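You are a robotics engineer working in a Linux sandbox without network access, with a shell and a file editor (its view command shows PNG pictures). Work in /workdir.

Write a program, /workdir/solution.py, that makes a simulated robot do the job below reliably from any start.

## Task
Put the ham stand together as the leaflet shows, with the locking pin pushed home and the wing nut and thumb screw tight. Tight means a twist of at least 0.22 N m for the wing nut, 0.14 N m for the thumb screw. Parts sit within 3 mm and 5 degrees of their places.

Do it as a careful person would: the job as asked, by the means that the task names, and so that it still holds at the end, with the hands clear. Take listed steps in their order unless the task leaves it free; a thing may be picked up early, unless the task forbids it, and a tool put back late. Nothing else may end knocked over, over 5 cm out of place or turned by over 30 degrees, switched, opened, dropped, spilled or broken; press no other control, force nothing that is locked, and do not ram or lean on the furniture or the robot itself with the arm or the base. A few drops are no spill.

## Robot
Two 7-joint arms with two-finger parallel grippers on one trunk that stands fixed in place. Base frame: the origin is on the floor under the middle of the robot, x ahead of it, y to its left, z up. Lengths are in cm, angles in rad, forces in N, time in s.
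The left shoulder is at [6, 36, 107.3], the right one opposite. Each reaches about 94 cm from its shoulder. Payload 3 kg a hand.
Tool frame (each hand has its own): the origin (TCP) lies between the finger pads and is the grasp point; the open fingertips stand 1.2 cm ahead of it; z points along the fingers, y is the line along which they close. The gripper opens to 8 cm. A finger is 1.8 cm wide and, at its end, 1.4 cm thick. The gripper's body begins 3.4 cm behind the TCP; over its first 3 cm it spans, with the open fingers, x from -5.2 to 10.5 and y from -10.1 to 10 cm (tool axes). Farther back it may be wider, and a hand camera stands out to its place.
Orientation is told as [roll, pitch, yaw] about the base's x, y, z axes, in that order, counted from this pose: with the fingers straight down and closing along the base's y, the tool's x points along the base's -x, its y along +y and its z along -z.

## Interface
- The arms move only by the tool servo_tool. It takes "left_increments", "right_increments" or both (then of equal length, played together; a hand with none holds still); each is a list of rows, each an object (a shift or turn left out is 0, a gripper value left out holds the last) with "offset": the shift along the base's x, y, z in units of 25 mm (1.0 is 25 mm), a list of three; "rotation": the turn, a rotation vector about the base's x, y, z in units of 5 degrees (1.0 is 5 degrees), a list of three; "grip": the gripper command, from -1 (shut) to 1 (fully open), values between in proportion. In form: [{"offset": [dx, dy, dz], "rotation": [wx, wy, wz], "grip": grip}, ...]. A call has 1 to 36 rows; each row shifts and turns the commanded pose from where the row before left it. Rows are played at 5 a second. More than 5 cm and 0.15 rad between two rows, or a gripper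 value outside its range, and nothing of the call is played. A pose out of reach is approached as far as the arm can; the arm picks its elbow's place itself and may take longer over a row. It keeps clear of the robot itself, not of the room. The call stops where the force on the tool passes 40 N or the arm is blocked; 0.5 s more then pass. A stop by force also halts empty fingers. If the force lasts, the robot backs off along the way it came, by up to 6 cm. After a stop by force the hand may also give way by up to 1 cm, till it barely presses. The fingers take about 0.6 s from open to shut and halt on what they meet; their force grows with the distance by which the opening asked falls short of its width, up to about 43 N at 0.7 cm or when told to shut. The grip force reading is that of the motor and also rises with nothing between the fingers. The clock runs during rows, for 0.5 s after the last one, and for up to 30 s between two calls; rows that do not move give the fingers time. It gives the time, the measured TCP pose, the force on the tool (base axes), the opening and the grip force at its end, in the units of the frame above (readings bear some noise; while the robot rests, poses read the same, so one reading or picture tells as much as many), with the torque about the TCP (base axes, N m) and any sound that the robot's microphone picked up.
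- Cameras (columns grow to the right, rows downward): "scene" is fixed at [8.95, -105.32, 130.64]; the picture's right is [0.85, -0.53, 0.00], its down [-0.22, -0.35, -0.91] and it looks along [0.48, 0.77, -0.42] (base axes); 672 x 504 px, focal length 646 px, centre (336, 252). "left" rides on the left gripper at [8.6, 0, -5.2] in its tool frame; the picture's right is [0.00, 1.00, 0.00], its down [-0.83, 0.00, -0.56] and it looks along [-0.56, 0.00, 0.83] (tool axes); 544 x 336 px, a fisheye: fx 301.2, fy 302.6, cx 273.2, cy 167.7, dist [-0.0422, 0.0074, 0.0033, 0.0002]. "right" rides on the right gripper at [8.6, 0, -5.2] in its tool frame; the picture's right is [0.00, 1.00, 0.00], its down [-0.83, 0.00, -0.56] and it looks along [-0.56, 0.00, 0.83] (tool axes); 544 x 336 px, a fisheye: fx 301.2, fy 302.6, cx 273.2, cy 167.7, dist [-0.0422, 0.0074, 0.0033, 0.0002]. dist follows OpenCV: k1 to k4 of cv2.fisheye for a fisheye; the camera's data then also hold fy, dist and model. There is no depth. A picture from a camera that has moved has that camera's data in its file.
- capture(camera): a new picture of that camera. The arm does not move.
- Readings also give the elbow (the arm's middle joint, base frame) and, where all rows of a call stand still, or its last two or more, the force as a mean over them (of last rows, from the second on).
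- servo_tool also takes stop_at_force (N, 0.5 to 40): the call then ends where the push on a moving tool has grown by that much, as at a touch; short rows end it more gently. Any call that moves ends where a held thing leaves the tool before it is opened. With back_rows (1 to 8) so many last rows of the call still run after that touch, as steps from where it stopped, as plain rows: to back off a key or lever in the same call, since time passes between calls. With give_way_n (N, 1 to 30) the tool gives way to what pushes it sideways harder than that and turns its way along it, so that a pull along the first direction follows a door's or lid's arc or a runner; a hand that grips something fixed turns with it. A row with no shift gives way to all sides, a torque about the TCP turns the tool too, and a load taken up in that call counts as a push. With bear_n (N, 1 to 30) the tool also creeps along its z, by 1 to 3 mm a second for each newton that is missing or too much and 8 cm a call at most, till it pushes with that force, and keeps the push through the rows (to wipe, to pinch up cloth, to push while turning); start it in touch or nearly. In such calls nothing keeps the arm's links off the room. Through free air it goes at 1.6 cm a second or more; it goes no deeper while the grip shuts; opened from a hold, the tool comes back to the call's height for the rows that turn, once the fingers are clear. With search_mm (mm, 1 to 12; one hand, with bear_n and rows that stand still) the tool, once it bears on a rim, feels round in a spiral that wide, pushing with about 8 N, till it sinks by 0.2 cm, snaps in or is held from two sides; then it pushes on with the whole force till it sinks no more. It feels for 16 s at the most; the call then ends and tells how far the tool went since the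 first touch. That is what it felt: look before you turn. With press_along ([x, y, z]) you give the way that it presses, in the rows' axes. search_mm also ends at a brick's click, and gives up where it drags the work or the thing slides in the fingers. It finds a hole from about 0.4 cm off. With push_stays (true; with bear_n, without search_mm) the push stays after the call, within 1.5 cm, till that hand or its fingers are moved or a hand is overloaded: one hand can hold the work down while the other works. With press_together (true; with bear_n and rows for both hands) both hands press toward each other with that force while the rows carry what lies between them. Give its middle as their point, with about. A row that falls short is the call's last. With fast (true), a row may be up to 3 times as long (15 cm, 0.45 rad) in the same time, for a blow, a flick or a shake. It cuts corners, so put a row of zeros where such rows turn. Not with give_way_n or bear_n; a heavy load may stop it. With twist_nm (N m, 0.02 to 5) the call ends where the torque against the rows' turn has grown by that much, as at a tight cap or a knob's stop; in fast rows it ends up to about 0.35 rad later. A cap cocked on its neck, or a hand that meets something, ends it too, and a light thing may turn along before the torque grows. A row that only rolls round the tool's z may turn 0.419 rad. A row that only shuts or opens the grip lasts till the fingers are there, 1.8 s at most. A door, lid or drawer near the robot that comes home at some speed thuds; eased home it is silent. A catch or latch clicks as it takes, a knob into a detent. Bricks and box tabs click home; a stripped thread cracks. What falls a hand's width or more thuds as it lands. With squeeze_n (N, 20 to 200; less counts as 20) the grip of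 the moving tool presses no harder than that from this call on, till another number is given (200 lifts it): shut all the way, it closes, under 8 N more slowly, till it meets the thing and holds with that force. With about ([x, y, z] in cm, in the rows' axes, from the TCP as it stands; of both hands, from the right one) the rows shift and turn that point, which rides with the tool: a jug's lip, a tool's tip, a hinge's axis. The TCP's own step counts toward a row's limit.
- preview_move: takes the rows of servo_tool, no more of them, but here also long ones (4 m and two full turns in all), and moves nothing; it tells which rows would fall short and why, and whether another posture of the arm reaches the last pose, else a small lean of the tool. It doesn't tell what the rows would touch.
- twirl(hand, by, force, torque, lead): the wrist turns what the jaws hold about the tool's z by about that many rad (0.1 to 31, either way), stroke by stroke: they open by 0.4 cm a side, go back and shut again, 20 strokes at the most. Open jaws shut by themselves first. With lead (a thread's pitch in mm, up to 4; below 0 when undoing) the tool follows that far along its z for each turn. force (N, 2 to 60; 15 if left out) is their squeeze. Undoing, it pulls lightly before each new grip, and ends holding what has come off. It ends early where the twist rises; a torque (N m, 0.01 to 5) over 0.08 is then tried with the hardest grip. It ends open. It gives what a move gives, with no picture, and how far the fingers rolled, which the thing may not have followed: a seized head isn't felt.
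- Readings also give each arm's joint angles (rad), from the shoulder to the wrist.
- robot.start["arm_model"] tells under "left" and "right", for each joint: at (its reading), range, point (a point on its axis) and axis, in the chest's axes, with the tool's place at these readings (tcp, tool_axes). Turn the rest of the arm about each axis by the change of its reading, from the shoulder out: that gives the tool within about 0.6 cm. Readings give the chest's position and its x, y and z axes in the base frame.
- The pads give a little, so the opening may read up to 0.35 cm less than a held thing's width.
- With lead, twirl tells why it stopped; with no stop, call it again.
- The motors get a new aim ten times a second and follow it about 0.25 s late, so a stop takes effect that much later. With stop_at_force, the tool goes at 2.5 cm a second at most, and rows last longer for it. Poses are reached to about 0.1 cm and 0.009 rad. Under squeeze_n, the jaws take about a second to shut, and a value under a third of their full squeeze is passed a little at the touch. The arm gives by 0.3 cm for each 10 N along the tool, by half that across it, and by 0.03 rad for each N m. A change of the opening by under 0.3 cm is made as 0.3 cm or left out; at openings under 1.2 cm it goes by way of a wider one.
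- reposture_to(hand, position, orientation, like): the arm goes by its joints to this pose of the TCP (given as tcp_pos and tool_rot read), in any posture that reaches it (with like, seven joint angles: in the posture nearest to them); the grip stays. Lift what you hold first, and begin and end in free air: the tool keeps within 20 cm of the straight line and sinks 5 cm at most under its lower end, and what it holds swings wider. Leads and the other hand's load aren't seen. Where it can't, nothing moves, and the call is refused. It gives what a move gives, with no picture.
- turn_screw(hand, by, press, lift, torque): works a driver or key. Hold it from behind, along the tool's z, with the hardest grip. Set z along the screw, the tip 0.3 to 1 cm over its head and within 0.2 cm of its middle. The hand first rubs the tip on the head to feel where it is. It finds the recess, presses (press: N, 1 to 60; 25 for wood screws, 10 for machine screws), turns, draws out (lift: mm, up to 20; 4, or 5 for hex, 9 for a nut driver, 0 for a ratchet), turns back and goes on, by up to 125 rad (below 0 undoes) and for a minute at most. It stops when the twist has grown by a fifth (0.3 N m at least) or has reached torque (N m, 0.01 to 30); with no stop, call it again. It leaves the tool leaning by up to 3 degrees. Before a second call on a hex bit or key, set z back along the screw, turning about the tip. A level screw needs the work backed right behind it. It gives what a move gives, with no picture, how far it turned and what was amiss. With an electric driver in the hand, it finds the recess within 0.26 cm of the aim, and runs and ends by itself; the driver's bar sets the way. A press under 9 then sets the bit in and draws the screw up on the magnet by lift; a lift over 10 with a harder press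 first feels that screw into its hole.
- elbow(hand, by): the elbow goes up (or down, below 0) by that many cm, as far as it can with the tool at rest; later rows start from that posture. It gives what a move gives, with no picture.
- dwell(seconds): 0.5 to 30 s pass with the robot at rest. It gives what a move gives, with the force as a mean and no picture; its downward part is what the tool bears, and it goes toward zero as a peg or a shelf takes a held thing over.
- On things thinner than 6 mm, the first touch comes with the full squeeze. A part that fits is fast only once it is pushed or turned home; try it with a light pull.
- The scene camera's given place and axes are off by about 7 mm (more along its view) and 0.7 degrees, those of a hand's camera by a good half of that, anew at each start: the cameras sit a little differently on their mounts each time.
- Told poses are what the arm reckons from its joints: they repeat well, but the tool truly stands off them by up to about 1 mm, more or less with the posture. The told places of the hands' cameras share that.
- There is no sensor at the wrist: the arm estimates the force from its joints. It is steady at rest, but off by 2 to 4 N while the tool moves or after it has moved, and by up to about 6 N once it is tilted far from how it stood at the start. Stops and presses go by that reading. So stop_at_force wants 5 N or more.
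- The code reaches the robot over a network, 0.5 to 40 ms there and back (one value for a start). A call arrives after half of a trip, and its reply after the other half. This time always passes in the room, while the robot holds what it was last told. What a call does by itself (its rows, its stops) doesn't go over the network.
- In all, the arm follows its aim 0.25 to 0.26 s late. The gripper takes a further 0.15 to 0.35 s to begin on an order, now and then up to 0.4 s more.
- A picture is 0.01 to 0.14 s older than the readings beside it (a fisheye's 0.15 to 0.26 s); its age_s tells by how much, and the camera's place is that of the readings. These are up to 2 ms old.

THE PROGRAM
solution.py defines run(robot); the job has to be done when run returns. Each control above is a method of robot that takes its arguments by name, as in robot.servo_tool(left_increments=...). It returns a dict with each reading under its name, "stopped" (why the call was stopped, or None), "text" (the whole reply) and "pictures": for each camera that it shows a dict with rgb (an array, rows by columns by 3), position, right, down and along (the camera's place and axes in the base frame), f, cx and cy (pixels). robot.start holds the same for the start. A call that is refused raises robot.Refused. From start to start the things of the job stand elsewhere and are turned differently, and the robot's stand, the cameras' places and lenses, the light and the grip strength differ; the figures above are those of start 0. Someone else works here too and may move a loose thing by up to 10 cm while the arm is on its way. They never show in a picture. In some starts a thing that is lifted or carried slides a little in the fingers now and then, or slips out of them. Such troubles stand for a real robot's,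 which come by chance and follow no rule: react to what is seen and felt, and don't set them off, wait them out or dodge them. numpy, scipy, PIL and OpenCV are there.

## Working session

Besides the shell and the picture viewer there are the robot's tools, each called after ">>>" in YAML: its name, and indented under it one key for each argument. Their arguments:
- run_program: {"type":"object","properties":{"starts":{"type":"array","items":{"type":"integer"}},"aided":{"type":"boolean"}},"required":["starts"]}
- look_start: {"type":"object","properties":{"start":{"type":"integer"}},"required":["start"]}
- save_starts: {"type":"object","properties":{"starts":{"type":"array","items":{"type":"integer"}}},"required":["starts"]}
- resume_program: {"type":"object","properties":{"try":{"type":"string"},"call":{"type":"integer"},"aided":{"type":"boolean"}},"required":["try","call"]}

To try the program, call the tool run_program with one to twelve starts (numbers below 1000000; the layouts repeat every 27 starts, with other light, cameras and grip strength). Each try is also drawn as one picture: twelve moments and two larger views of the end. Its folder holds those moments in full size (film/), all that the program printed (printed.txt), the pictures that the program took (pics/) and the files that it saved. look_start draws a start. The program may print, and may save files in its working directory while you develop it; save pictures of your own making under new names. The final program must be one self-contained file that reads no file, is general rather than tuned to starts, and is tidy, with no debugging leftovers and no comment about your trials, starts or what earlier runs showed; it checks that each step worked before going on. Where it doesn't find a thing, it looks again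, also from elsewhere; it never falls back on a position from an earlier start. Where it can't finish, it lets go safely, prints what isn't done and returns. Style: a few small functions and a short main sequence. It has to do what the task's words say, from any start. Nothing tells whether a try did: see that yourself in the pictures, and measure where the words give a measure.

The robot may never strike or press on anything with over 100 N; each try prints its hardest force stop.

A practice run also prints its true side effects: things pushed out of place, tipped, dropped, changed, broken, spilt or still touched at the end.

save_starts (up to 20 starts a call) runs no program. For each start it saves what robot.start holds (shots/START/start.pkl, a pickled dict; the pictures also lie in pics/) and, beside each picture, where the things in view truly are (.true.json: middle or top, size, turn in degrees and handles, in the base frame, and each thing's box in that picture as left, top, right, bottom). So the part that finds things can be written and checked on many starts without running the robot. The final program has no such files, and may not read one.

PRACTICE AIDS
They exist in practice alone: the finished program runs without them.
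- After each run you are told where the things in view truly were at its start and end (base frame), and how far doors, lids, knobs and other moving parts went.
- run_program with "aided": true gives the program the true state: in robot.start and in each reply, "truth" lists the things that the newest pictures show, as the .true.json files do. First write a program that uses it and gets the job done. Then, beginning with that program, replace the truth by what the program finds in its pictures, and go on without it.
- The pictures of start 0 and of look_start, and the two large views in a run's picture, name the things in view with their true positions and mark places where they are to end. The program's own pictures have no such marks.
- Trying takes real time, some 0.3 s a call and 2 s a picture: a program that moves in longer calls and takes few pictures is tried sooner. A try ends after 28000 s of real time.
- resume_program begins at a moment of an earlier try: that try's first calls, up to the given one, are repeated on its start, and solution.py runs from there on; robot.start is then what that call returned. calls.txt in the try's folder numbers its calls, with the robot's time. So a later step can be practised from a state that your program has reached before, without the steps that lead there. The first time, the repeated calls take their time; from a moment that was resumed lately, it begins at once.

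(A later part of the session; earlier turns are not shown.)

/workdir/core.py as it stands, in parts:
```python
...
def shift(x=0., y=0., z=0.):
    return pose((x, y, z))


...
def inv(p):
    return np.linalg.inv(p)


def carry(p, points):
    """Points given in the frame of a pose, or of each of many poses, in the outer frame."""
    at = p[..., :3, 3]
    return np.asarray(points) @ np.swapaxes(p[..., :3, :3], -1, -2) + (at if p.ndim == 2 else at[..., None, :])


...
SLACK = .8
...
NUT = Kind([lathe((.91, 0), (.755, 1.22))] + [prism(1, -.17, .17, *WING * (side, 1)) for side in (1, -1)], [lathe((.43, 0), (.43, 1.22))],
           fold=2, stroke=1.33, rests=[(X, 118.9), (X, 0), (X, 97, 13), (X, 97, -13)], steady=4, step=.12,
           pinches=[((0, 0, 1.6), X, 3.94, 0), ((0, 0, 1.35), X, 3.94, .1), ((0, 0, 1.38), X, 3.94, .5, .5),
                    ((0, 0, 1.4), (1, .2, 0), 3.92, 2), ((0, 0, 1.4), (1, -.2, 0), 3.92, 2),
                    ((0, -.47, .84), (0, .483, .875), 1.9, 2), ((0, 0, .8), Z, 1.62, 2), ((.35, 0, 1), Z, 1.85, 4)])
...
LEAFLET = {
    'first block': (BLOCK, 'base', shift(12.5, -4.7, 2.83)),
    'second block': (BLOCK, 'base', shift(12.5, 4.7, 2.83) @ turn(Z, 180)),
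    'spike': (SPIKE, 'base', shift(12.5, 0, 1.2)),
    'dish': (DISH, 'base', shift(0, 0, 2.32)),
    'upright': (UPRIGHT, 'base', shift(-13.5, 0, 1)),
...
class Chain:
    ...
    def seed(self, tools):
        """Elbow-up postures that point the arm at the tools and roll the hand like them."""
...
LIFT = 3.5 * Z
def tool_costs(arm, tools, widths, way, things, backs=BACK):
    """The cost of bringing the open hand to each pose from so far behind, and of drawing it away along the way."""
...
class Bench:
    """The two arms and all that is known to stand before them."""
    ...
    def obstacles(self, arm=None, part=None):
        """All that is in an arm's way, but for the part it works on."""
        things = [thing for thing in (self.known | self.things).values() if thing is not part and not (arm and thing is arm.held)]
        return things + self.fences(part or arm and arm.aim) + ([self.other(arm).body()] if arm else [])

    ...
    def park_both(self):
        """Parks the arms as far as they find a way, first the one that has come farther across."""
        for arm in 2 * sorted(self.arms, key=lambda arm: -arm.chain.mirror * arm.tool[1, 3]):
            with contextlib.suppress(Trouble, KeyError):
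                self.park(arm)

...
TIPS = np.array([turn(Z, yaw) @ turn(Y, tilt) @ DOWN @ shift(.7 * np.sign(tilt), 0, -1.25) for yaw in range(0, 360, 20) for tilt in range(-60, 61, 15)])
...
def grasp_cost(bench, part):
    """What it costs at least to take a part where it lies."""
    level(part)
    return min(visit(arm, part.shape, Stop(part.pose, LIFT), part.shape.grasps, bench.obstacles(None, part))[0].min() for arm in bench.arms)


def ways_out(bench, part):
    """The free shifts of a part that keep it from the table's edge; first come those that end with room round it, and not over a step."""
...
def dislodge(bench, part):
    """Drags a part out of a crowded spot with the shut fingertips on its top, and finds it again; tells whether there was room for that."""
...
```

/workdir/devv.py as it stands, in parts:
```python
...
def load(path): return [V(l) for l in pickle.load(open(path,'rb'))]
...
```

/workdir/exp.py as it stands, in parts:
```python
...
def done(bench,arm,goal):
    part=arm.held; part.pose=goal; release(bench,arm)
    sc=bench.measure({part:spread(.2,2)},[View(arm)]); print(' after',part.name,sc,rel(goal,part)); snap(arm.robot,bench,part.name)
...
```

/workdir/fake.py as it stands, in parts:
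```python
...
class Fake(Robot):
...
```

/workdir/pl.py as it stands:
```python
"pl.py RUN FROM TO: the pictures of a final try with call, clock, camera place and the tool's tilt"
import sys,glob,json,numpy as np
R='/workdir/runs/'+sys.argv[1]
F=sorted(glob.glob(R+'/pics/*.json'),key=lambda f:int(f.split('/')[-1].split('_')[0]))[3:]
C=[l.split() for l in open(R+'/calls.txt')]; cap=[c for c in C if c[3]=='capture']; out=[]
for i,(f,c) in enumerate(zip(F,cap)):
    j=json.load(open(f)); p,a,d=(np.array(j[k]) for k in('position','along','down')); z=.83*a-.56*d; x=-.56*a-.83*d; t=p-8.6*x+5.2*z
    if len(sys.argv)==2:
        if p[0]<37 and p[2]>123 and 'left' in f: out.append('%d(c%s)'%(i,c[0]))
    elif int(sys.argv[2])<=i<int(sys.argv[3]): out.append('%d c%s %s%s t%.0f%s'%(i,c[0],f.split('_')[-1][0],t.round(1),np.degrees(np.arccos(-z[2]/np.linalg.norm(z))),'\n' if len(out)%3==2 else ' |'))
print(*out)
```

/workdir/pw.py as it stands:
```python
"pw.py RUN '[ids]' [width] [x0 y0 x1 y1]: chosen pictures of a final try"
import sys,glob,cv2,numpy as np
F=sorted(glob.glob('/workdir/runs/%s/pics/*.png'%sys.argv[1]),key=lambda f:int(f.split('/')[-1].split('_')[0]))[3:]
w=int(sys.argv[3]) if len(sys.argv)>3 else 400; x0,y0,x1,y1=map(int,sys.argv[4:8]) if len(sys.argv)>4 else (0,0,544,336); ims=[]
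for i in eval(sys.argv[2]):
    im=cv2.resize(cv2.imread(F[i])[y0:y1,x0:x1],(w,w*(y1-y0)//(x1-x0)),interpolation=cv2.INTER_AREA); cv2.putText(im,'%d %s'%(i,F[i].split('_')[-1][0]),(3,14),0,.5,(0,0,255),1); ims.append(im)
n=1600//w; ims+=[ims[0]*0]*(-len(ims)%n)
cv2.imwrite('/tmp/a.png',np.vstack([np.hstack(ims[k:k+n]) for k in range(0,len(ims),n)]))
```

```bash
cd /workdir; cat runs/048_start372/printed.txt; python pl.py 048_start372; python pl.py 048_start372 84 96; sed -n 1,200p mc.py; cat mc2.py
```

```text
Trouble: the wing nut has slipped out
Trouble: there is no way to grasp the wing nut and carry it to its place
Trouble: there is no way to grasp the wing nut and carry it to its place
Trouble: there is no way to grasp the wing nut and carry it to its place
Trouble: there is no way to grasp the wing nut and carry it to its place
Trouble: there is no way to grasp the wing nut and carry it to its place
Trouble: there is no way to grasp the wing nut and carry it to its place
Trouble: there is no way to grasp the wing nut and carry it to its place
Not done: wing nut, thumb screw
0(c4) 75(c397) 93(c460) 108(c514) 123(c569) 138(c623) 153(c676) 168(c729)
84 c426 r[ 61.   -4.6 104.5] t15 | 85 c430 l[ 77.6  10.2 102.5] t0 | 86 c433 l[ 78.7  12.3 102.5] t0
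 87 c436 l[ 77.8  15.3 101.9] t15 | 88 c440 l[82.  15.2 94.1] t0 | 89 c443 l[79.7 17.4 91.7] t30
 90 c446 l[86.5 16.3 94. ] t15 | 91 c450 r[ 67.2   4.  110.2] t29 | 92 c453 r[ 69.1   2.  111.3] t15
 93 c460 l[ 44.   23.1 119.9] t0 | 94 c462 r[ 44.  -24.9 120.1] t0 | 95 c466 l[ 72.2  26.7 100.5] t15

"offline: share of random resting poses in which a dropped part can be grasped.  mc.py PARTS LAYOUTS"
from fake import *
import warnings; warnings.simplefilter('ignore')
def scene(s,name):
    robot=Fake(s); b=Bench(robot); seed(b,s); CUR['bench']=b
    path=base_path(b)
    if path: b.things['base'].pose=path[-1]
    for n in LEAFLET:
        if n==name: break
        b.things[n].pose=place_of(b,b.things[n]); b.done.append(n)
    b.park_both(); return b
def drop(b,part,rng):
    "a steady rest near the way from the holder to the place; half of them slide on till they touch something"
    k=part.shape; others=[t for t in b.things.values() if t is not part]
    a,c=part.middle[:2],place_of(b,part)[:2,3]
    while 1:
        xy=a+(c-a)*rng.uniform(0,1)**1.5+rng.normal(size=2)*3.5
        if carry(inv(b.first[0]),np.r_[xy,80])[1]<-15: continue
        ri=rng.integers(len(k.rests) if k is not WASHER else 1); CUR['ri']=ri; rest=turn(Z,rng.uniform(0,360)*(k is not WASHER))@k.rests[ri]
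        free=lambda at:clearance(carry(at,k.skin)[None]+.08*Z,others)[0]>0
        for h in (0,1.4,2.32,2.44,2.8):
            at=shift(*xy,80+h)@rest
            if free(at): break
        else: continue
        P=carry(at,k.skin); feet=P[P[:,2]<P[:,2].min()+.1]
        held=lambda d:h==0 or np.mean(clearance((feet+d-.2*Z)[:,None],others)<0)>.8
        if not held(0*Z): continue
        if rng.random()<.5:
            w=turn(Z,rng.uniform(0,360))[:3,0]*.1; d=0*Z
            for _ in range(40):
                if not free(shift(*d+w)@at) or not held(d+w) or carry(inv(b.first[0]),np.r_[xy,80]+d)[1]<-15: break
                d=d+w
            at=shift(*d)@at
        return at,h
if __name__=='__main__':
  for name in [n for n in LEAFLET if n[:3] in sys.argv[1]]:
    bad=[];N=0
    for s in map(int,sys.argv[2:]):
        b=scene(s,name); part=b.things[name]; home=part.pose; rng=np.random.default_rng(s)
        for i in range(15):
            part.pose=home; part.pose,h=drop(b,part,rng); level(part); N+=1
            c=min(visit(arm,part.shape,Stop(part.pose,LIFT),part.shape.grasps,b.obstacles(None,part))[0].min() for arm in b.arms)
            if c<=30 and os.environ.get('FULL'): c=plan(b.arms,part.shape,Stop(part.pose,LIFT),target_of(b,part),stops_for(b,part),b.obstacles(None,part),b.arms).cost; c=0 if c<1e9 else bad.append('CHAIN') or 99
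            if c>30: bad.append('%d/%d r%d h%.1f %s%s'%(s,i,CUR['ri'],h,carry(inv(b.first[0]),part.middle)[:2].round(),'C'*cornered(b,part)))
    print(name,len(bad),'of',N,*bad,flush=True)
"offline: do drags make dropped parts graspable?  mc2.py PARTS LAYOUTS"
from mc import *
import re
_f=Arm.follow
def follow(arm,poses,**k):
    if k.get('bear_n'): CUR['way']=(poses[-1]-arm.tool)[:3,3]; CUR['tilt']=np.degrees(np.arccos(-arm.tool[2,2].clip(-1,1)))
    return _f(arm,poses,**k)
Arm.follow=follow
core.locate=lambda*a:0
def ok(b,part):
    level(part); return min(visit(arm,part.shape,Stop(part.pose,LIFT),part.shape.grasps,b.obstacles(None,part))[0].min() for arm in b.arms)<30
def fall(b,part):
    others=[t for t in b.things.values() if t is not part]; P=carry(part.pose,part.shape.skin); c=np.r_[part.middle[:2],P[:,2].min()]
    d=0
    while c[2]-d>80.05 and clearance((c-(d+.1)*Z)[None,None],others)[0]>0: d+=.05
    for _ in range(30):
        if clearance((P-(d-.1)*Z)[None],others)[0]>0: break
        P=P+.1*unit(CUR['way']); part.pose=shift(*.1*unit(CUR['way']))@part.pose
    part.pose=shift(z=-d)@part.pose; return d
for name in [n for n in LEAFLET if n[:3] in sys.argv[1]]:
    out=[];t0=time.time()
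    for s in map(int,sys.argv[2:]):
        b=scene(s,name); part=b.things[name]; home=part.pose; rng=np.random.default_rng(s)
        for i in range(15):
            part.pose=home; part.pose,h=drop(b,part,rng)
            if ok(b,part): continue
            t='%d/%d h%.0f%s'%(s,i,h,carry(inv(b.first[0]),part.middle)[:2].round().astype(int))
            for k in range(3):
                try:
                    if not dislodge(b,part): t+=' NONE'; break
                except Trouble as e: t+=' '+str(e)[-14:]; break
                part.pose=shift(*CUR['way'])@part.pose; d=fall(b,part); t+=' >%s t%.0f%s'%((b.first[0][:3,:3].T@CUR['way'])[:2].round().astype(int),CUR['tilt'],'v'*bool(d>.6))
                if ok(b,part): t+=' ok'; break
            out.append(re.sub(r'\[ +','[',t)); b.park_both()
    print(name,'%.0fs'%(time.time()-t0),sum(o.endswith('ok') for o in out),'of',len(out),' | '.join(out),flush=True)
```

```bash
cd /workdir; cat dv.py; cat sol_drag.py
```

```text
ctx13: run 038 = first final (keep/final_v1.py), unaided 203 FAIL (screw on floor), 212/207/211 ok. sol_dev.py = dev wrapper.
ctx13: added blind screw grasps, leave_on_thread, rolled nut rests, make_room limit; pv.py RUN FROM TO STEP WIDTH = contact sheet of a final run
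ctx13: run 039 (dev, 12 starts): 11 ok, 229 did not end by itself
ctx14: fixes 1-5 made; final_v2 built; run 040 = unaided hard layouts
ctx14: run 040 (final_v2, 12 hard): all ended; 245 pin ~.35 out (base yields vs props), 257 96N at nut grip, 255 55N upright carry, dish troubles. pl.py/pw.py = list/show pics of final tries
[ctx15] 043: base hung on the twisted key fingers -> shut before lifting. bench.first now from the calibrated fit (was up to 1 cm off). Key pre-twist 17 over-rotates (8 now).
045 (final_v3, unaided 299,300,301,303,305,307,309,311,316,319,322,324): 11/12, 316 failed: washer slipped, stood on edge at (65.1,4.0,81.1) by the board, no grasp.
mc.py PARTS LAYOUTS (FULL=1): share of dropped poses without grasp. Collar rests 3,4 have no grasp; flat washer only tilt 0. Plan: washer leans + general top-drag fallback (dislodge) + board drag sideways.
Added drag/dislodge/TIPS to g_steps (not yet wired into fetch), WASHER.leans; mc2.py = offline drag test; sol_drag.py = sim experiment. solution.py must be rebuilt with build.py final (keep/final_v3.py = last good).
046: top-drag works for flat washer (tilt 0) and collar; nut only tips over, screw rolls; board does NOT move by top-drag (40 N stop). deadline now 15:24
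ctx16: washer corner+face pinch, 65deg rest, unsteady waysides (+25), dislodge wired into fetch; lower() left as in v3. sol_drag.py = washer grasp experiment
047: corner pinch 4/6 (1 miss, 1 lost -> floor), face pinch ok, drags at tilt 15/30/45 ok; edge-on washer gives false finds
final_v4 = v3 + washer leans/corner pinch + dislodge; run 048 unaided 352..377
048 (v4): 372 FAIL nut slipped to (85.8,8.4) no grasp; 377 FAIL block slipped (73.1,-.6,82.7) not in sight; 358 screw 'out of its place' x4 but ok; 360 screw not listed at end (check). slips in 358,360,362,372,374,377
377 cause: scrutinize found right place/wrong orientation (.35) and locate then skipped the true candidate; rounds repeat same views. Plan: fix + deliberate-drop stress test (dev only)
"dev only: runs core.run with a trace file, snapshots and a picture log"
from harness import *
import harness,builtins
TR=open('trace.txt','w',buffering=1); T0=time.time()
def tr(*a):
    r=CUR.get('robot'); builtins.print('%4d %4.0f %4.0f'%(r.n,r.last.get('clock',0),time.time()-T0) if r else '',*a,file=TR)
harness.print=tr
def both(*a): tr(*a); builtins.print(CUR['robot'].n,*a)
core.print=both
def wrap(o,name,pre=None,post=None):
    f=getattr(o,name)
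    def g(*a,**k):
        x=pre(*a,**k) if pre else None
        r=f(*a,**k)
        if post: post(r,x,*a,**k)
        return r
    setattr(o,name,g)
def terr(t):
    c=[np.array(x['centre']) for x in CUR['robot'].last.get('truth') or [] if NAMES.get(x['name']) and NAMES[x['name']] in t.name]
    return str(min((t.middle-x for x in c),key=np.linalg.norm).round(1)) if c else ''
def fmt(g): return '%s %s'%(g[:3].round(2),np.degrees(g[3:]).round(1))
def postm(r,x,bench,loose,views,*a):
    if sys._getframe(2).f_code.co_name not in('guesses','confirm') and not(sys._getframe(2).f_code.co_name in('inspect','slide_base') and (any(t.shape is NUT for t in loose) or len(loose)==1) and r[0]<.42):
        for t,sc,b in zip(loose,r,x): tr('    fit@%s v%d %s %.2f d%s e%s'%(sys._getframe(2).f_code.co_name,len(LOG)-1,t.name,sc,fmt(gap(b@shift(*t.shape.middle),t.pose@shift(*t.shape.middle))),terr(t)))
wrap(Bench,'measure',lambda b,loose,*a,**k:[t.pose for t in loose],postm)
wrap(Bench,'__init__',lambda b,r:CUR.update(bench=b))
def prepick(bench,leg,part): tr('  pick',part.name,leg.arm.side,'cost %.1f w%.2f'%(leg.cost,leg.grasp.width),'at',leg.grasp.tool[:3,3].round(2),'z',leg.grasp.tool[:3,2].round(2),'to',leg.target.pose[:3,3].round())
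wrap(core,'pick',prepick,lambda r,x,b,leg,p:tr('   held',leg.arm.width,'tilt %.0f'%np.degrees(np.arccos(-leg.arm.tool[2,2].clip(-1,1)))))
wrap(core,'lower',None,lambda r,x,arm,goal,over:tr('   lowered',fmt(gap(goal,arm.held.pose))))
def postbear(r,x,arm,*a,**k): tr('   bear',arm.side,a[1],k.get('search_mm',''),fmt(gap(x,arm.tool)),[r[s+'_contact_force'] for s in('left','right') if s+'_contact_force' in r and (s==arm.side or CUR.get('tag')=='pin')],np.round(offset(CUR['bench'],arm.held),2) if arm.held else '')
wrap(Arm,'bear',lambda arm,*a,**k:arm.tool,postbear)
wrap(Arm,'twist',None,lambda r,x,arm,n:n>1 and tr('   twist',n,round(r,2),arm.width,tyaw(CUR['tag'][:4])))
def tyaw(w): return [(t['yaw'],t['centre'][2]) for t in CUR['robot'].last.get('truth') or [] if w in t['name']]
wrap(Arm,'roll',lambda arm,*a,**k:arm.tool,lambda r,x,arm,deg,*a,**k:deg>0 and tr('   stroke %.0f of %d w%.2f'%(apart(x,arm.tool)[1],deg,arm.width),CUR['robot'].last[arm.side+'_contact_force'],CUR['robot'].last[arm.side+'_wrist_torque'][2],tyaw('wing')))
wrap(core,'wring',lambda arm,t:tr('   wring',arm.side,'tilt %.0f heading %.0f'%(np.degrees(np.arccos(-arm.tool[2,2].clip(-1,1))),heading(arm.tool)+90),tyaw(CUR['tag'][:4])),lambda r,x,arm,t:tr('   wrung',r,tyaw(CUR['tag'][:4])))
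wrap(Arm,'grip',None,lambda r,x,arm,w,**k:w==0 and tr('   shut',arm.side,arm.width,CUR['robot'].last[arm.side+'_finger_force'],CUR['robot'].last[arm.side+'_contact_force']))
wrap(core,'inspect',None,lambda r,x,b,arm,p,*a,**k:tr('   inspected',np.round(offset(b,p),2)))
wrap(core,'take_stock',lambda *a:tr('stock',a[1:]),lambda r,x,b,*a:snap(CUR['robot'],b,'stock'))
wrap(core,'scrutinize',None,lambda r,x,b,p,*a:tr('   close',p.name,round(r[0],2),r[1][:3,3].round(1)))
wrap(core,'calibrate',None,lambda r,x,b,v:tr('   cal',r.round(2),' '.join(t.name[:3]+terr(t) for t in b.things.values())))
wrap(core,'let_go',lambda b:(tr('   at',' '.join('%s:%d'%(f.name,f.lineno) for f in traceback.extract_tb(sys.exc_info()[2]) if f.name!='g')),[tr('   arm',a.side,a.tool[:3,3].round(1),a.tool[:3,2].round(2),CUR['robot'].last[a.side+'_joint angles']) for a in b.arms],snap(CUR['robot'],b,'trouble')))
def preinstall(b,name): CUR.update(tag=name); tr('INSTALL',name)
def postinstall(r,x,b,name): snap(CUR['robot'],b,name)
wrap(core,'install',preinstall,postinstall)
wrap(Arm,'travel',lambda arm,to,th:CUR.get('tag')=='pin' and tr('   travel',arm.side,to[:3,3].round(1),to[:3,2].round(2),to[:3,0].round(2)))
def restore(robot,run,n):
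    "the stock of an earlier try of the same start"
    b=unsnap(robot,run,n); robot.n=0; CUR['bench']=b; b.known=dict(b.things)
    for a in b.arms: a.note(robot.start)
    return b
def go(f):
    def run(robot):
        CUR['robot']=robot=Robot(robot); CUR['tag']='none'
        try: f(robot)
        except Exception: both(traceback.format_exc()[-900:])
        finally: pickle.dump(LOG,open('log.pkl','wb')); both('clock %.0f real %.0f'%(robot.last.get('clock',0),time.time()-T0))
    return run
import sys; sys.path.insert(0,'/workdir')
from dv import *
ALL=core.TIPS; G=WASHER.grasps
def tilts(lo,hi): t=np.degrees(np.arccos(-ALL[:,2,2].clip(-1,1))); core.TIPS=ALL[(t>lo-1)&(t<hi+1)]
def truth(w='washer'): return [(t['centre'],t.get('tilt')) for t in CUR['robot'].truth.values() if w in t['name']]
def tell(k,W): tr('RESULT',k,truth(),'fit',W.middle.round(1),'tilt %.0f'%np.degrees(np.arccos(W.pose[2,2].clip(-1,1))))
def take_to(b,k,poses,keep):
    W=b.things['washer']; level(W); WASHER.grasps=[g for g in G if keep(g)]
    try:
        leg=min((plan(b.arms,WASHER,Stop(W.pose,LIFT),Stop(p,LIFT),[],b.obstacles(None,W),b.arms) for p in poses),key=lambda l:l.cost)
        if not leg.arm: return tr('RESULT',k,'no leg')
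        pick(b,leg,W); put_down(b,leg.arm,leg.target); tell(k,W)
    except Trouble as e: tr('Trouble',k,e); WASHER.grasps=G; let_go(b); take_stock(b,'washer')
    WASHER.grasps=G
@go
def run(robot):
    b=Bench(robot); core.take_stock(b,None); B=b.things['board']; CUR['tag']='washer'
    spots=[(x,y) for x in (-3,1,9) for y in (-11,-7,-3,1)]
    flats=[b.things['base'].pose@shift(*p) for p in ((7.8,0,2.8),(7.8,-4,2.8),(3,-5.6,2.8),(0,0,2.32))]
    corner=lambda lo,hi:lambda g:g.cost>10 and lo<np.degrees(np.arccos(-g.tool[2,2]))<hi
    take_to(b,'plain',flats,lambda g:True)
    take_to(b,'corner45',flats,corner(40,50))
    take_to(b,'corner30',flats,corner(25,35))
    take_to(b,'corner60',flats,corner(55,65))
    take_to(b,'lean',[B.pose@shift(x,-13.1,0)@WASHER.lowered(X,55) for x in (-3,0,9)]+[B.pose@shift(18.1,y,0)@turn(Z,90)@WASHER.lowered(X,55) for y in (-10,-7)],lambda g:True)
    take_to(b,'stand',[f@turn(Z,y)@WASHER.lowered(X,90) for f in flats[:1] for y in (0,90,180,270)],lambda g:True)
    take_to(b,'face',[f@turn(Z,y)@WASHER.rests[1] for f in flats[:1] for y in (0,90,180,270)],lambda g:g.width<1)
    for t in (15,30,45,60):
        tilts(t,t); W=b.things['washer']; tell('before',W)
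        try: tr('dislodge',t,dislodge(b,W)); tell('drag',W)
        except Trouble as e: tr('Trouble',e); let_go(b)
    b.park_both()
```

```bash
cd /workdir; cat fake.py; cat harness.py | head -90; head -c 600 runs/048_start372/calls.txt; ls shots | tr '\n' ' '
```

```text
"dev only: kinematic stand-in for the robot; no pictures"
from harness import *
import harness
class Fake(Robot):
    class Refused(Exception): pass
    def __init__(s,k):
        s.start=pickle.load(open(f'/workdir/shots/{k}/start.pkl','rb')); s.s={a:b for a,b in s.start.items() if a not in('pictures','arm_model')}; s.n=0; s.truth={}; s.rows=0; s.last=s.s
        s.ch={h:Chain(s.start,h) for h in('left','right')}; s.want=0; s.worst=(9,None)
        for h,c in s.ch.items(): c.low,c.high=np.transpose(s.start['arm_model'][h]['range'])+[[.03],[-.03]]; c.low[3]=.5
    def dwell(s,**k): s.n+=1; return dict(s.s,stopped=None,text='')
    def capture(s,camera): s.n+=1; return dict(text='',pictures={camera:s.start['pictures'][camera]})
    def servo_tool(s,about=None,**k):
        s.n+=1
        for h,c in s.ch.items():
            rows=k.get(h+'_increments'); 
            if not rows: continue
            assert len(rows)<=36
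            T=read_pose(s.s,h); q=np.array(s.s[h+'_joint angles']); s.rows+=len(rows)
            for r in rows:
                st=np.r_[np.array(r.get('offset',(0,0,0)))*2.5,np.radians(r.get('rotation',(0,0,0)))*5]
                assert np.linalg.norm(st[:3])<5 and np.linalg.norm(st[3:])<.42
                T=nudge(T,st); q=c.solve(T[None],q,pull=0,rounds=3)[0][0]
                if 'grip' in r: s.s[h+'_grip_width']=max((r['grip']+1)*4,s.want-.08 if r['grip']<=-1 else 0)
            T=c.forward(q[None])[0][0]; s.s[h+'_tcp_pos']=list(T[:3,3]); s.s[h+'_tool_rot']=list(Rotation.from_matrix((T@turn(Y,180))[:3,:3]).as_euler('xyz')); s.s[h+'_joint angles']=list(q)
        return dict(s.s,stopped=None,text='')
core.fit=lambda loose,*a,**k:np.ones(len(loose))*.5
def fromsnap(run,n):
    k=int(glob.glob('/workdir/runs/%s*'%run)[0].split('start')[-1]); robot=Fake(k%27); bench=unsnap(robot,run,n)
    for a in bench.arms:
        h=a.side; robot.s.update({h+'_tcp_pos':list(a.tool[:3,3]),h+'_tool_rot':list(Rotation.from_matrix((a.tool@turn(Y,180))[:3,:3]).as_euler('xyz')),h+'_joint angles':list(a.joints),h+'_grip_width':a.width})
    return robot,bench
Fake.twirl=lambda s,**k:dict(s.s,stopped='twist',text='twist')
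def _rep(s,hand,position,orientation,like):
    s.n+=1; CUR.__setitem__('txt',CUR.get('txt','')+'~'); T=s.ch[hand].forward(np.array([like]))[0][0]
    s.s.update({hand+'_tcp_pos':list(T[:3,3]),hand+'_tool_rot':list(Rotation.from_matrix((T@turn(Y,180))[:3,:3]).as_euler('xyz')),hand+'_joint angles':list(like)})
    return dict(s.s,stopped=None,text='')
Fake.reposture_to=_rep
"dev only: logging, snapshots and truth seeds"
import sys,os,pickle,io,time,traceback,glob
sys.path.insert(0,'/workdir')
import core
from core import *
from lay import NAMES,SH,truepose,layout
np.set_printoptions(precision=3,suppress=True,linewidth=200)
SHAPES={k:v for k,v in vars(core).items() if isinstance(v,Solid)}
class Robot:
    def __init__(s,r): s.r=r; s.start=r.start; s.Refused=r.Refused; s.n=0; s.truth={}; s.texts=[]; s.up(r.start)
    def up(s,r):
        for t in r.get('truth',[]) or []: s.truth[t['name'],round(t['centre'][1]/4) if 'block' in t['name'] else 0]=t
        s.last={**s.__dict__.get("last",{}),**r}
    def __getattr__(s,k):
        f=getattr(s.r,k)
        def g(**kw):
            r=f(**kw); s.n+=1; s.up(r)
            ex=[l for l in r['text'].split('\n') if l.strip() and 'joints allow' not in l and not l.startswith(('left_','right_','chest','clock','head','stops so far'))]
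            ex=[l.replace("the commanded pose now lies on the row's line, as far along as the tool got","").replace("the force on the tool changed by as much as was asked","force") for l in ex]
            if ex and k not in('capture','preview_move'): print('   [%d %s] %s'%(s.n,k,' | '.join(ex)[:400]))
            return r
        return g
def dumps(o):
    f=io.BytesIO(); p=pickle.Pickler(f); ids={id(v):k for k,v in SHAPES.items()}
    p.persistent_id=lambda x:'robot' if isinstance(x,Robot) else ids.get(id(x)); p.dump(o); return f.getvalue()
def loads(b,robot=None):
    u=pickle.Unpickler(io.BytesIO(b)); u.persistent_load=lambda k:robot if k=='robot' else SHAPES[k]; return u.load()
LOG=[]; CUR={}
_init=View.__init__
def init(s,arm):
    _init(s,arm); b=CUR.get('bench')
    LOG.append(dict(n=arm.robot.n,side=arm.side,lens=s.lens,tool=s.tool,width=arm.width,mount=arm.mount,held=arm.held and arm.held.name,tag=CUR.get('tag'),things={k:t.pose for k,t in b.things.items()} if b else {},truth=list(arm.robot.truth.values())))
    s.log=LOG[-1]
View.__init__=init
_fit=core.fit
def fit2(loose,views,others,*a,**kw):
    r=_fit(loose,views,others,*a,**kw)
    for v in views:
        if hasattr(v,'log'): v.log.setdefault('fits',{}).update({t.name:(t.pose,float(x)) for t,x in zip(loose,r)}); v.log['mount']=v.arm.mount
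    return r
core.fit=fit2
def snap(robot,o,tag=''):
    open('snap%d.pkl'%robot.n,'wb').write(dumps(o)); print('== snap',robot.n,tag)
def unsnap(robot,run,n):
    robot.n=n; return loads(open(sorted(glob.glob('/workdir/runs/%s*/snap%d.pkl'%(run,n)),key=len)[0],'rb').read(),robot)
def main(go):
    def run(robot):
        t=time.time()
        try: go(Robot(robot))
        except Exception: print(traceback.format_exc()[-900:])
        finally: pickle.dump(LOG,open('log.pkl','wb')); print('real %.0fs'%(time.time()-t))
    return run
def seed(bench,s):
    bench.things=layout(s%27); bench.first=[bench.things[k].pose for k in('board','base')]
    for t in bench.things.values():
        if getattr(t.shape,'fold',1)==ROUND and abs(t.pose[2,2])<.95:
            z=t.pose[:3,2]; y=unit(np.cross(Z,z)); t.pose[:3,:3]=np.c_[np.cross(y,z),y,z]
def whichstart(): return int(os.getcwd().split('start')[-1].split('_')[0])
class Offline(View):
    def __init__(s,l,arm=None):
        s.lens,s.tool,s.error,s.log=l['lens'],l['tool'],np.zeros(6),l
        s.arm=arm or type('A',(),dict(mount=l['mount'],side=l['side']))()
        s.blinds=[Thing('finger',FINGER_SOLID,s.tool@f) for f in fingers(l['width'])]
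        s.image=cv2.GaussianBlur(255*(s.lens['rgb'].astype(np.float32)/255)**1.5,(0,0),.7); s.size=np.array(s.image.shape[1::-1]); s.discount([])
def things_of(l,fitted=True):
    T={k:Thing(k,SH[k],p) for k,p in l['things'].items()}
    if fitted:
        for k,(p,_) in l.get('fits',{}).items():
            if k in SH: T[k]=Thing(k,SH[k],p)
    return T
def picture(v,things,others=(),size=520,crop=None,gamma=.7,pad=15,label='',dots=True):
    from PIL import Image,ImageDraw
    uv=[v.outline(t,others)[1] for t in things]; lo,hi=np.zeros(2,int),v.size
    if crop is not None:
        c=np.vstack([v.pixels(carry(t.pose,t.shape.corners)) if isinstance(t,Thing) else v.pixels(np.array(t)) for t in crop]); lo=np.clip(c.min(0)-pad,0,v.size-20).astype(int); hi=np.clip(c.max(0)+pad,lo+20,v.size).astype(int)
    k=size/max(hi-lo); a=(255*(v.lens['rgb'][lo[1]:hi[1],lo[0]:hi[0]]/255.)**gamma).astype(np.uint8)
    im=Image.fromarray(a).resize((int((hi[0]-lo[0])*k),int((hi[1]-lo[1])*k)),Image.BICUBIC); d=ImageDraw.Draw(im)
    if dots:
      for u,col in zip(uv,itertools.cycle([(0,255,0),(255,0,255),(0,255,255),(255,255,0)])):
        for x,y in (u-lo+.5)*k: d.rectangle([x-.5,y-.5,x+.5,y+.5],fill=col)
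    d.text((2,2),label,fill=(255,0,0)); return im
def tile(ims,f='/tmp/a.png',width=1600):
    from PIL import Image
    x=y=h=0; pos=[]
    for im in ims:
        if x+im.width>width: x=0;y+=h+2;h=0
        pos.append((x,y)); x+=im.width+2; h=max(h,im.height)
    W=Image.new('RGB',(width,y+h))
    for im,p in zip(ims,pos): W.paste(im,p)
    W.save(f)
1 2.7 s servo_tool
2 5.9 s servo_tool
3 6.9 s dwell
4 7.0 s capture
5 8.0 s dwell
6 8.0 s capture
7 27.9 s servo_tool
8 30.9 s servo_tool
9 31.9 s dwell
10 31.9 s capture
11 36.7 s servo_tool
12 37.7 s dwell
13 37.8 s capture
14 44.8 s servo_tool
15 45.8 s dwell
16 45.9 s capture
17 49.9 s servo_tool
18 50.9 s dwell
19 51.0 s capture
20 57.2 s servo_tool
21 63.0 s servo_tool
22 64.0 s dwell
23 64.0 s capture
24 69.2 s servo_tool
25 70.2 s dwell
26 70.3 s capture
27 78.2 s servo_tool
28 79.0 s servo_tool
29 80.0 s dwell
30 80.1 s capture
31 83.4 s servo_tool
32 84.5 s dwell
33 84.5 s capture
340 1 10 11 12 13 14 15 16 17 18 19 2 20 21 22 23 24 25 26 27 28 29 3 30 31 32 33 34 35 36 37 38 39 4 5 6 7 8 9 
```

>>> save_starts:
  starts: [372]

```text
shots/372: start.pkl, pics/000_scene.true.json, pics/000_right.true.json, pics/000_left.true.json
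```

```bash
cd /workdir; cat > x33.py <<'E'
from mc import *
import pickle
robot=Fake(372); b=Bench(robot); seed(b,21); CUR['bench']=b
print([a.chain.points[0].round(1) for a in b.arms],[a.points[0].round(1) for a in Fake(21).ch.values()])
for n in list(LEAFLET)[:8]: b.done.append(n)
P=pickle.load(open('/tmp/s372.pkl','rb'))
for n,p in P.items(): b.things[n].pose=p
b.first=[P['board'],P['base']]; b.park_both(); W=b.things['wing nut']; print(carry(inv(P['board']),W.middle).round(1),W.middle,grasp_cost(b,W))
T=b.obstacles(None,W)
points=carry(W.pose,NUT.skin); tools=shift(*points[points[:, 2] > points[:, 2].max() - .15].mean(0) + .2 * Z) @ TIPS
for a in b.arms:
    c=tool_costs(a,tools,-SLACK,LIFT,T); print(a.side,c.min(),np.isfinite(c).sum(),[(t[:3,2].round(2),round(x,1)) for t,x in zip(tools,c) if x<99])
    c=tool_costs(a,tools,-SLACK,LIFT,[]); print(' free',[(t[:3,2].round(2)) for t,x in zip(tools,c) if x<99])
ways=ways_out(b,W); print(len(ways),[(w[:2].round()) for w in ways[:30]])
core.locate=lambda b,p,v,l:print('to',carry(l[0],NUT.middle).round(1))
print(dislodge(b,W))
print([(t['name'],t['centre']) for t in __import__('json').load(open('shots/372/pics/000_scene.true.json'))][:40])
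E
OMP_NUM_THREADS=1 python x33.py
```

```text
[array([  6. ,  36. , 107.3]), array([  6. , -36. , 107.3])] [array([  6. ,  36. , 107.3]), array([  6. , -36. , 107.3])]
[18.6 14.3  0.7] [85.812  8.361 80.667] inf
left 1.775419388028878 4 [(array([ 0.47, -0.17, -0.87]), np.float64(19.9)), (array([ 0.5 , -0.  , -0.87]), np.float64(1.8)), (array([ 0.47,  0.17, -0.87]), np.float64(19.4)), (array([ 0.47, -0.17, -0.87]), np.float64(24.1))]
 free [array([ 0.71,  0.  , -0.71]), array([ 0.5 ,  0.  , -0.87]), array([ 0.81,  0.3 , -0.5 ]), array([ 0.66,  0.24, -0.71]), array([ 0.47,  0.17, -0.87]), array([ 0.66,  0.56, -0.5 ]), array([ 0.54,  0.45, -0.71]), array([ 0.12, -0.7 , -0.71]), array([ 0.15, -0.85, -0.5 ]), array([ 0.25, -0.43, -0.87]), array([ 0.35, -0.61, -0.71]), array([ 0.43, -0.75, -0.5 ]), array([ 0.38, -0.32, -0.87]), array([ 0.54, -0.45, -0.71]), array([ 0.47, -0.17, -0.87]), array([ 0.5 , -0.  , -0.87]), array([ 0.71, -0.  , -0.71]), array([ 0.47,  0.17, -0.87]), array([ 0.66,  0.24, -0.71]), array([ 0.81,  0.3 , -0.5 ]), array([ 0.54,  0.45, -0.71]), array([ 0.66,  0.56, -0.5 ]), array([ 0.15, -0.85, -0.5 ]), array([ 0.12, -0.7 , -0.71]), array([ 0.43, -0.75, -0.5 ]), array([ 0.35, -0.61, -0.71]), array([ 0.25, -0.43, -0.87]), array([ 0.54, -0.45, -0.71]), array([ 0.38, -0.32, -0.87]), array([ 0.66, -0.24, -0.71]), array([ 0.47, -0.17, -0.87])]
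right inf 0 []
 free []
27 [array([-3., -4.]), array([-2., -8.]), array([-4., -4.]), array([ -3., -11.]), array([-2., -2.]), array([-4., -7.]), array([-1., -5.]), array([-0., -3.]), array([-2., -3.]), array([-0., -5.]), array([-6., -6.]), array([-4., -2.]), array([-1., -3.]), array([ -6., -10.]), array([-0., -8.]), array([ -0., -11.]), array([ 1., -3.]), array([0., 3.]), array([-7., -4.]), array([ 1., -5.]), array([1., 3.]), array([ 1., -3.]), array([0., 5.]), array([1., 5.]), array([2., 3.]), array([0., 8.]), array([ 0., 11.])]
to [83.7  6.2 80.7]
TrueTraceback (most recent call last):
  File "/workdir/x33.py", line 17, in <module>
    print([(t['name'],t['centre']) for t in __import__('json').load(open('shots/372/pics/000_scene.true.json'))][:40])
            ~^^^^^^^^
TypeError: string indices must be integers, not 'str'
```

```bash
cd /workdir; python pw.py 048_start372 "[88,89,90,93]" 800
```

```text
(no output)
```

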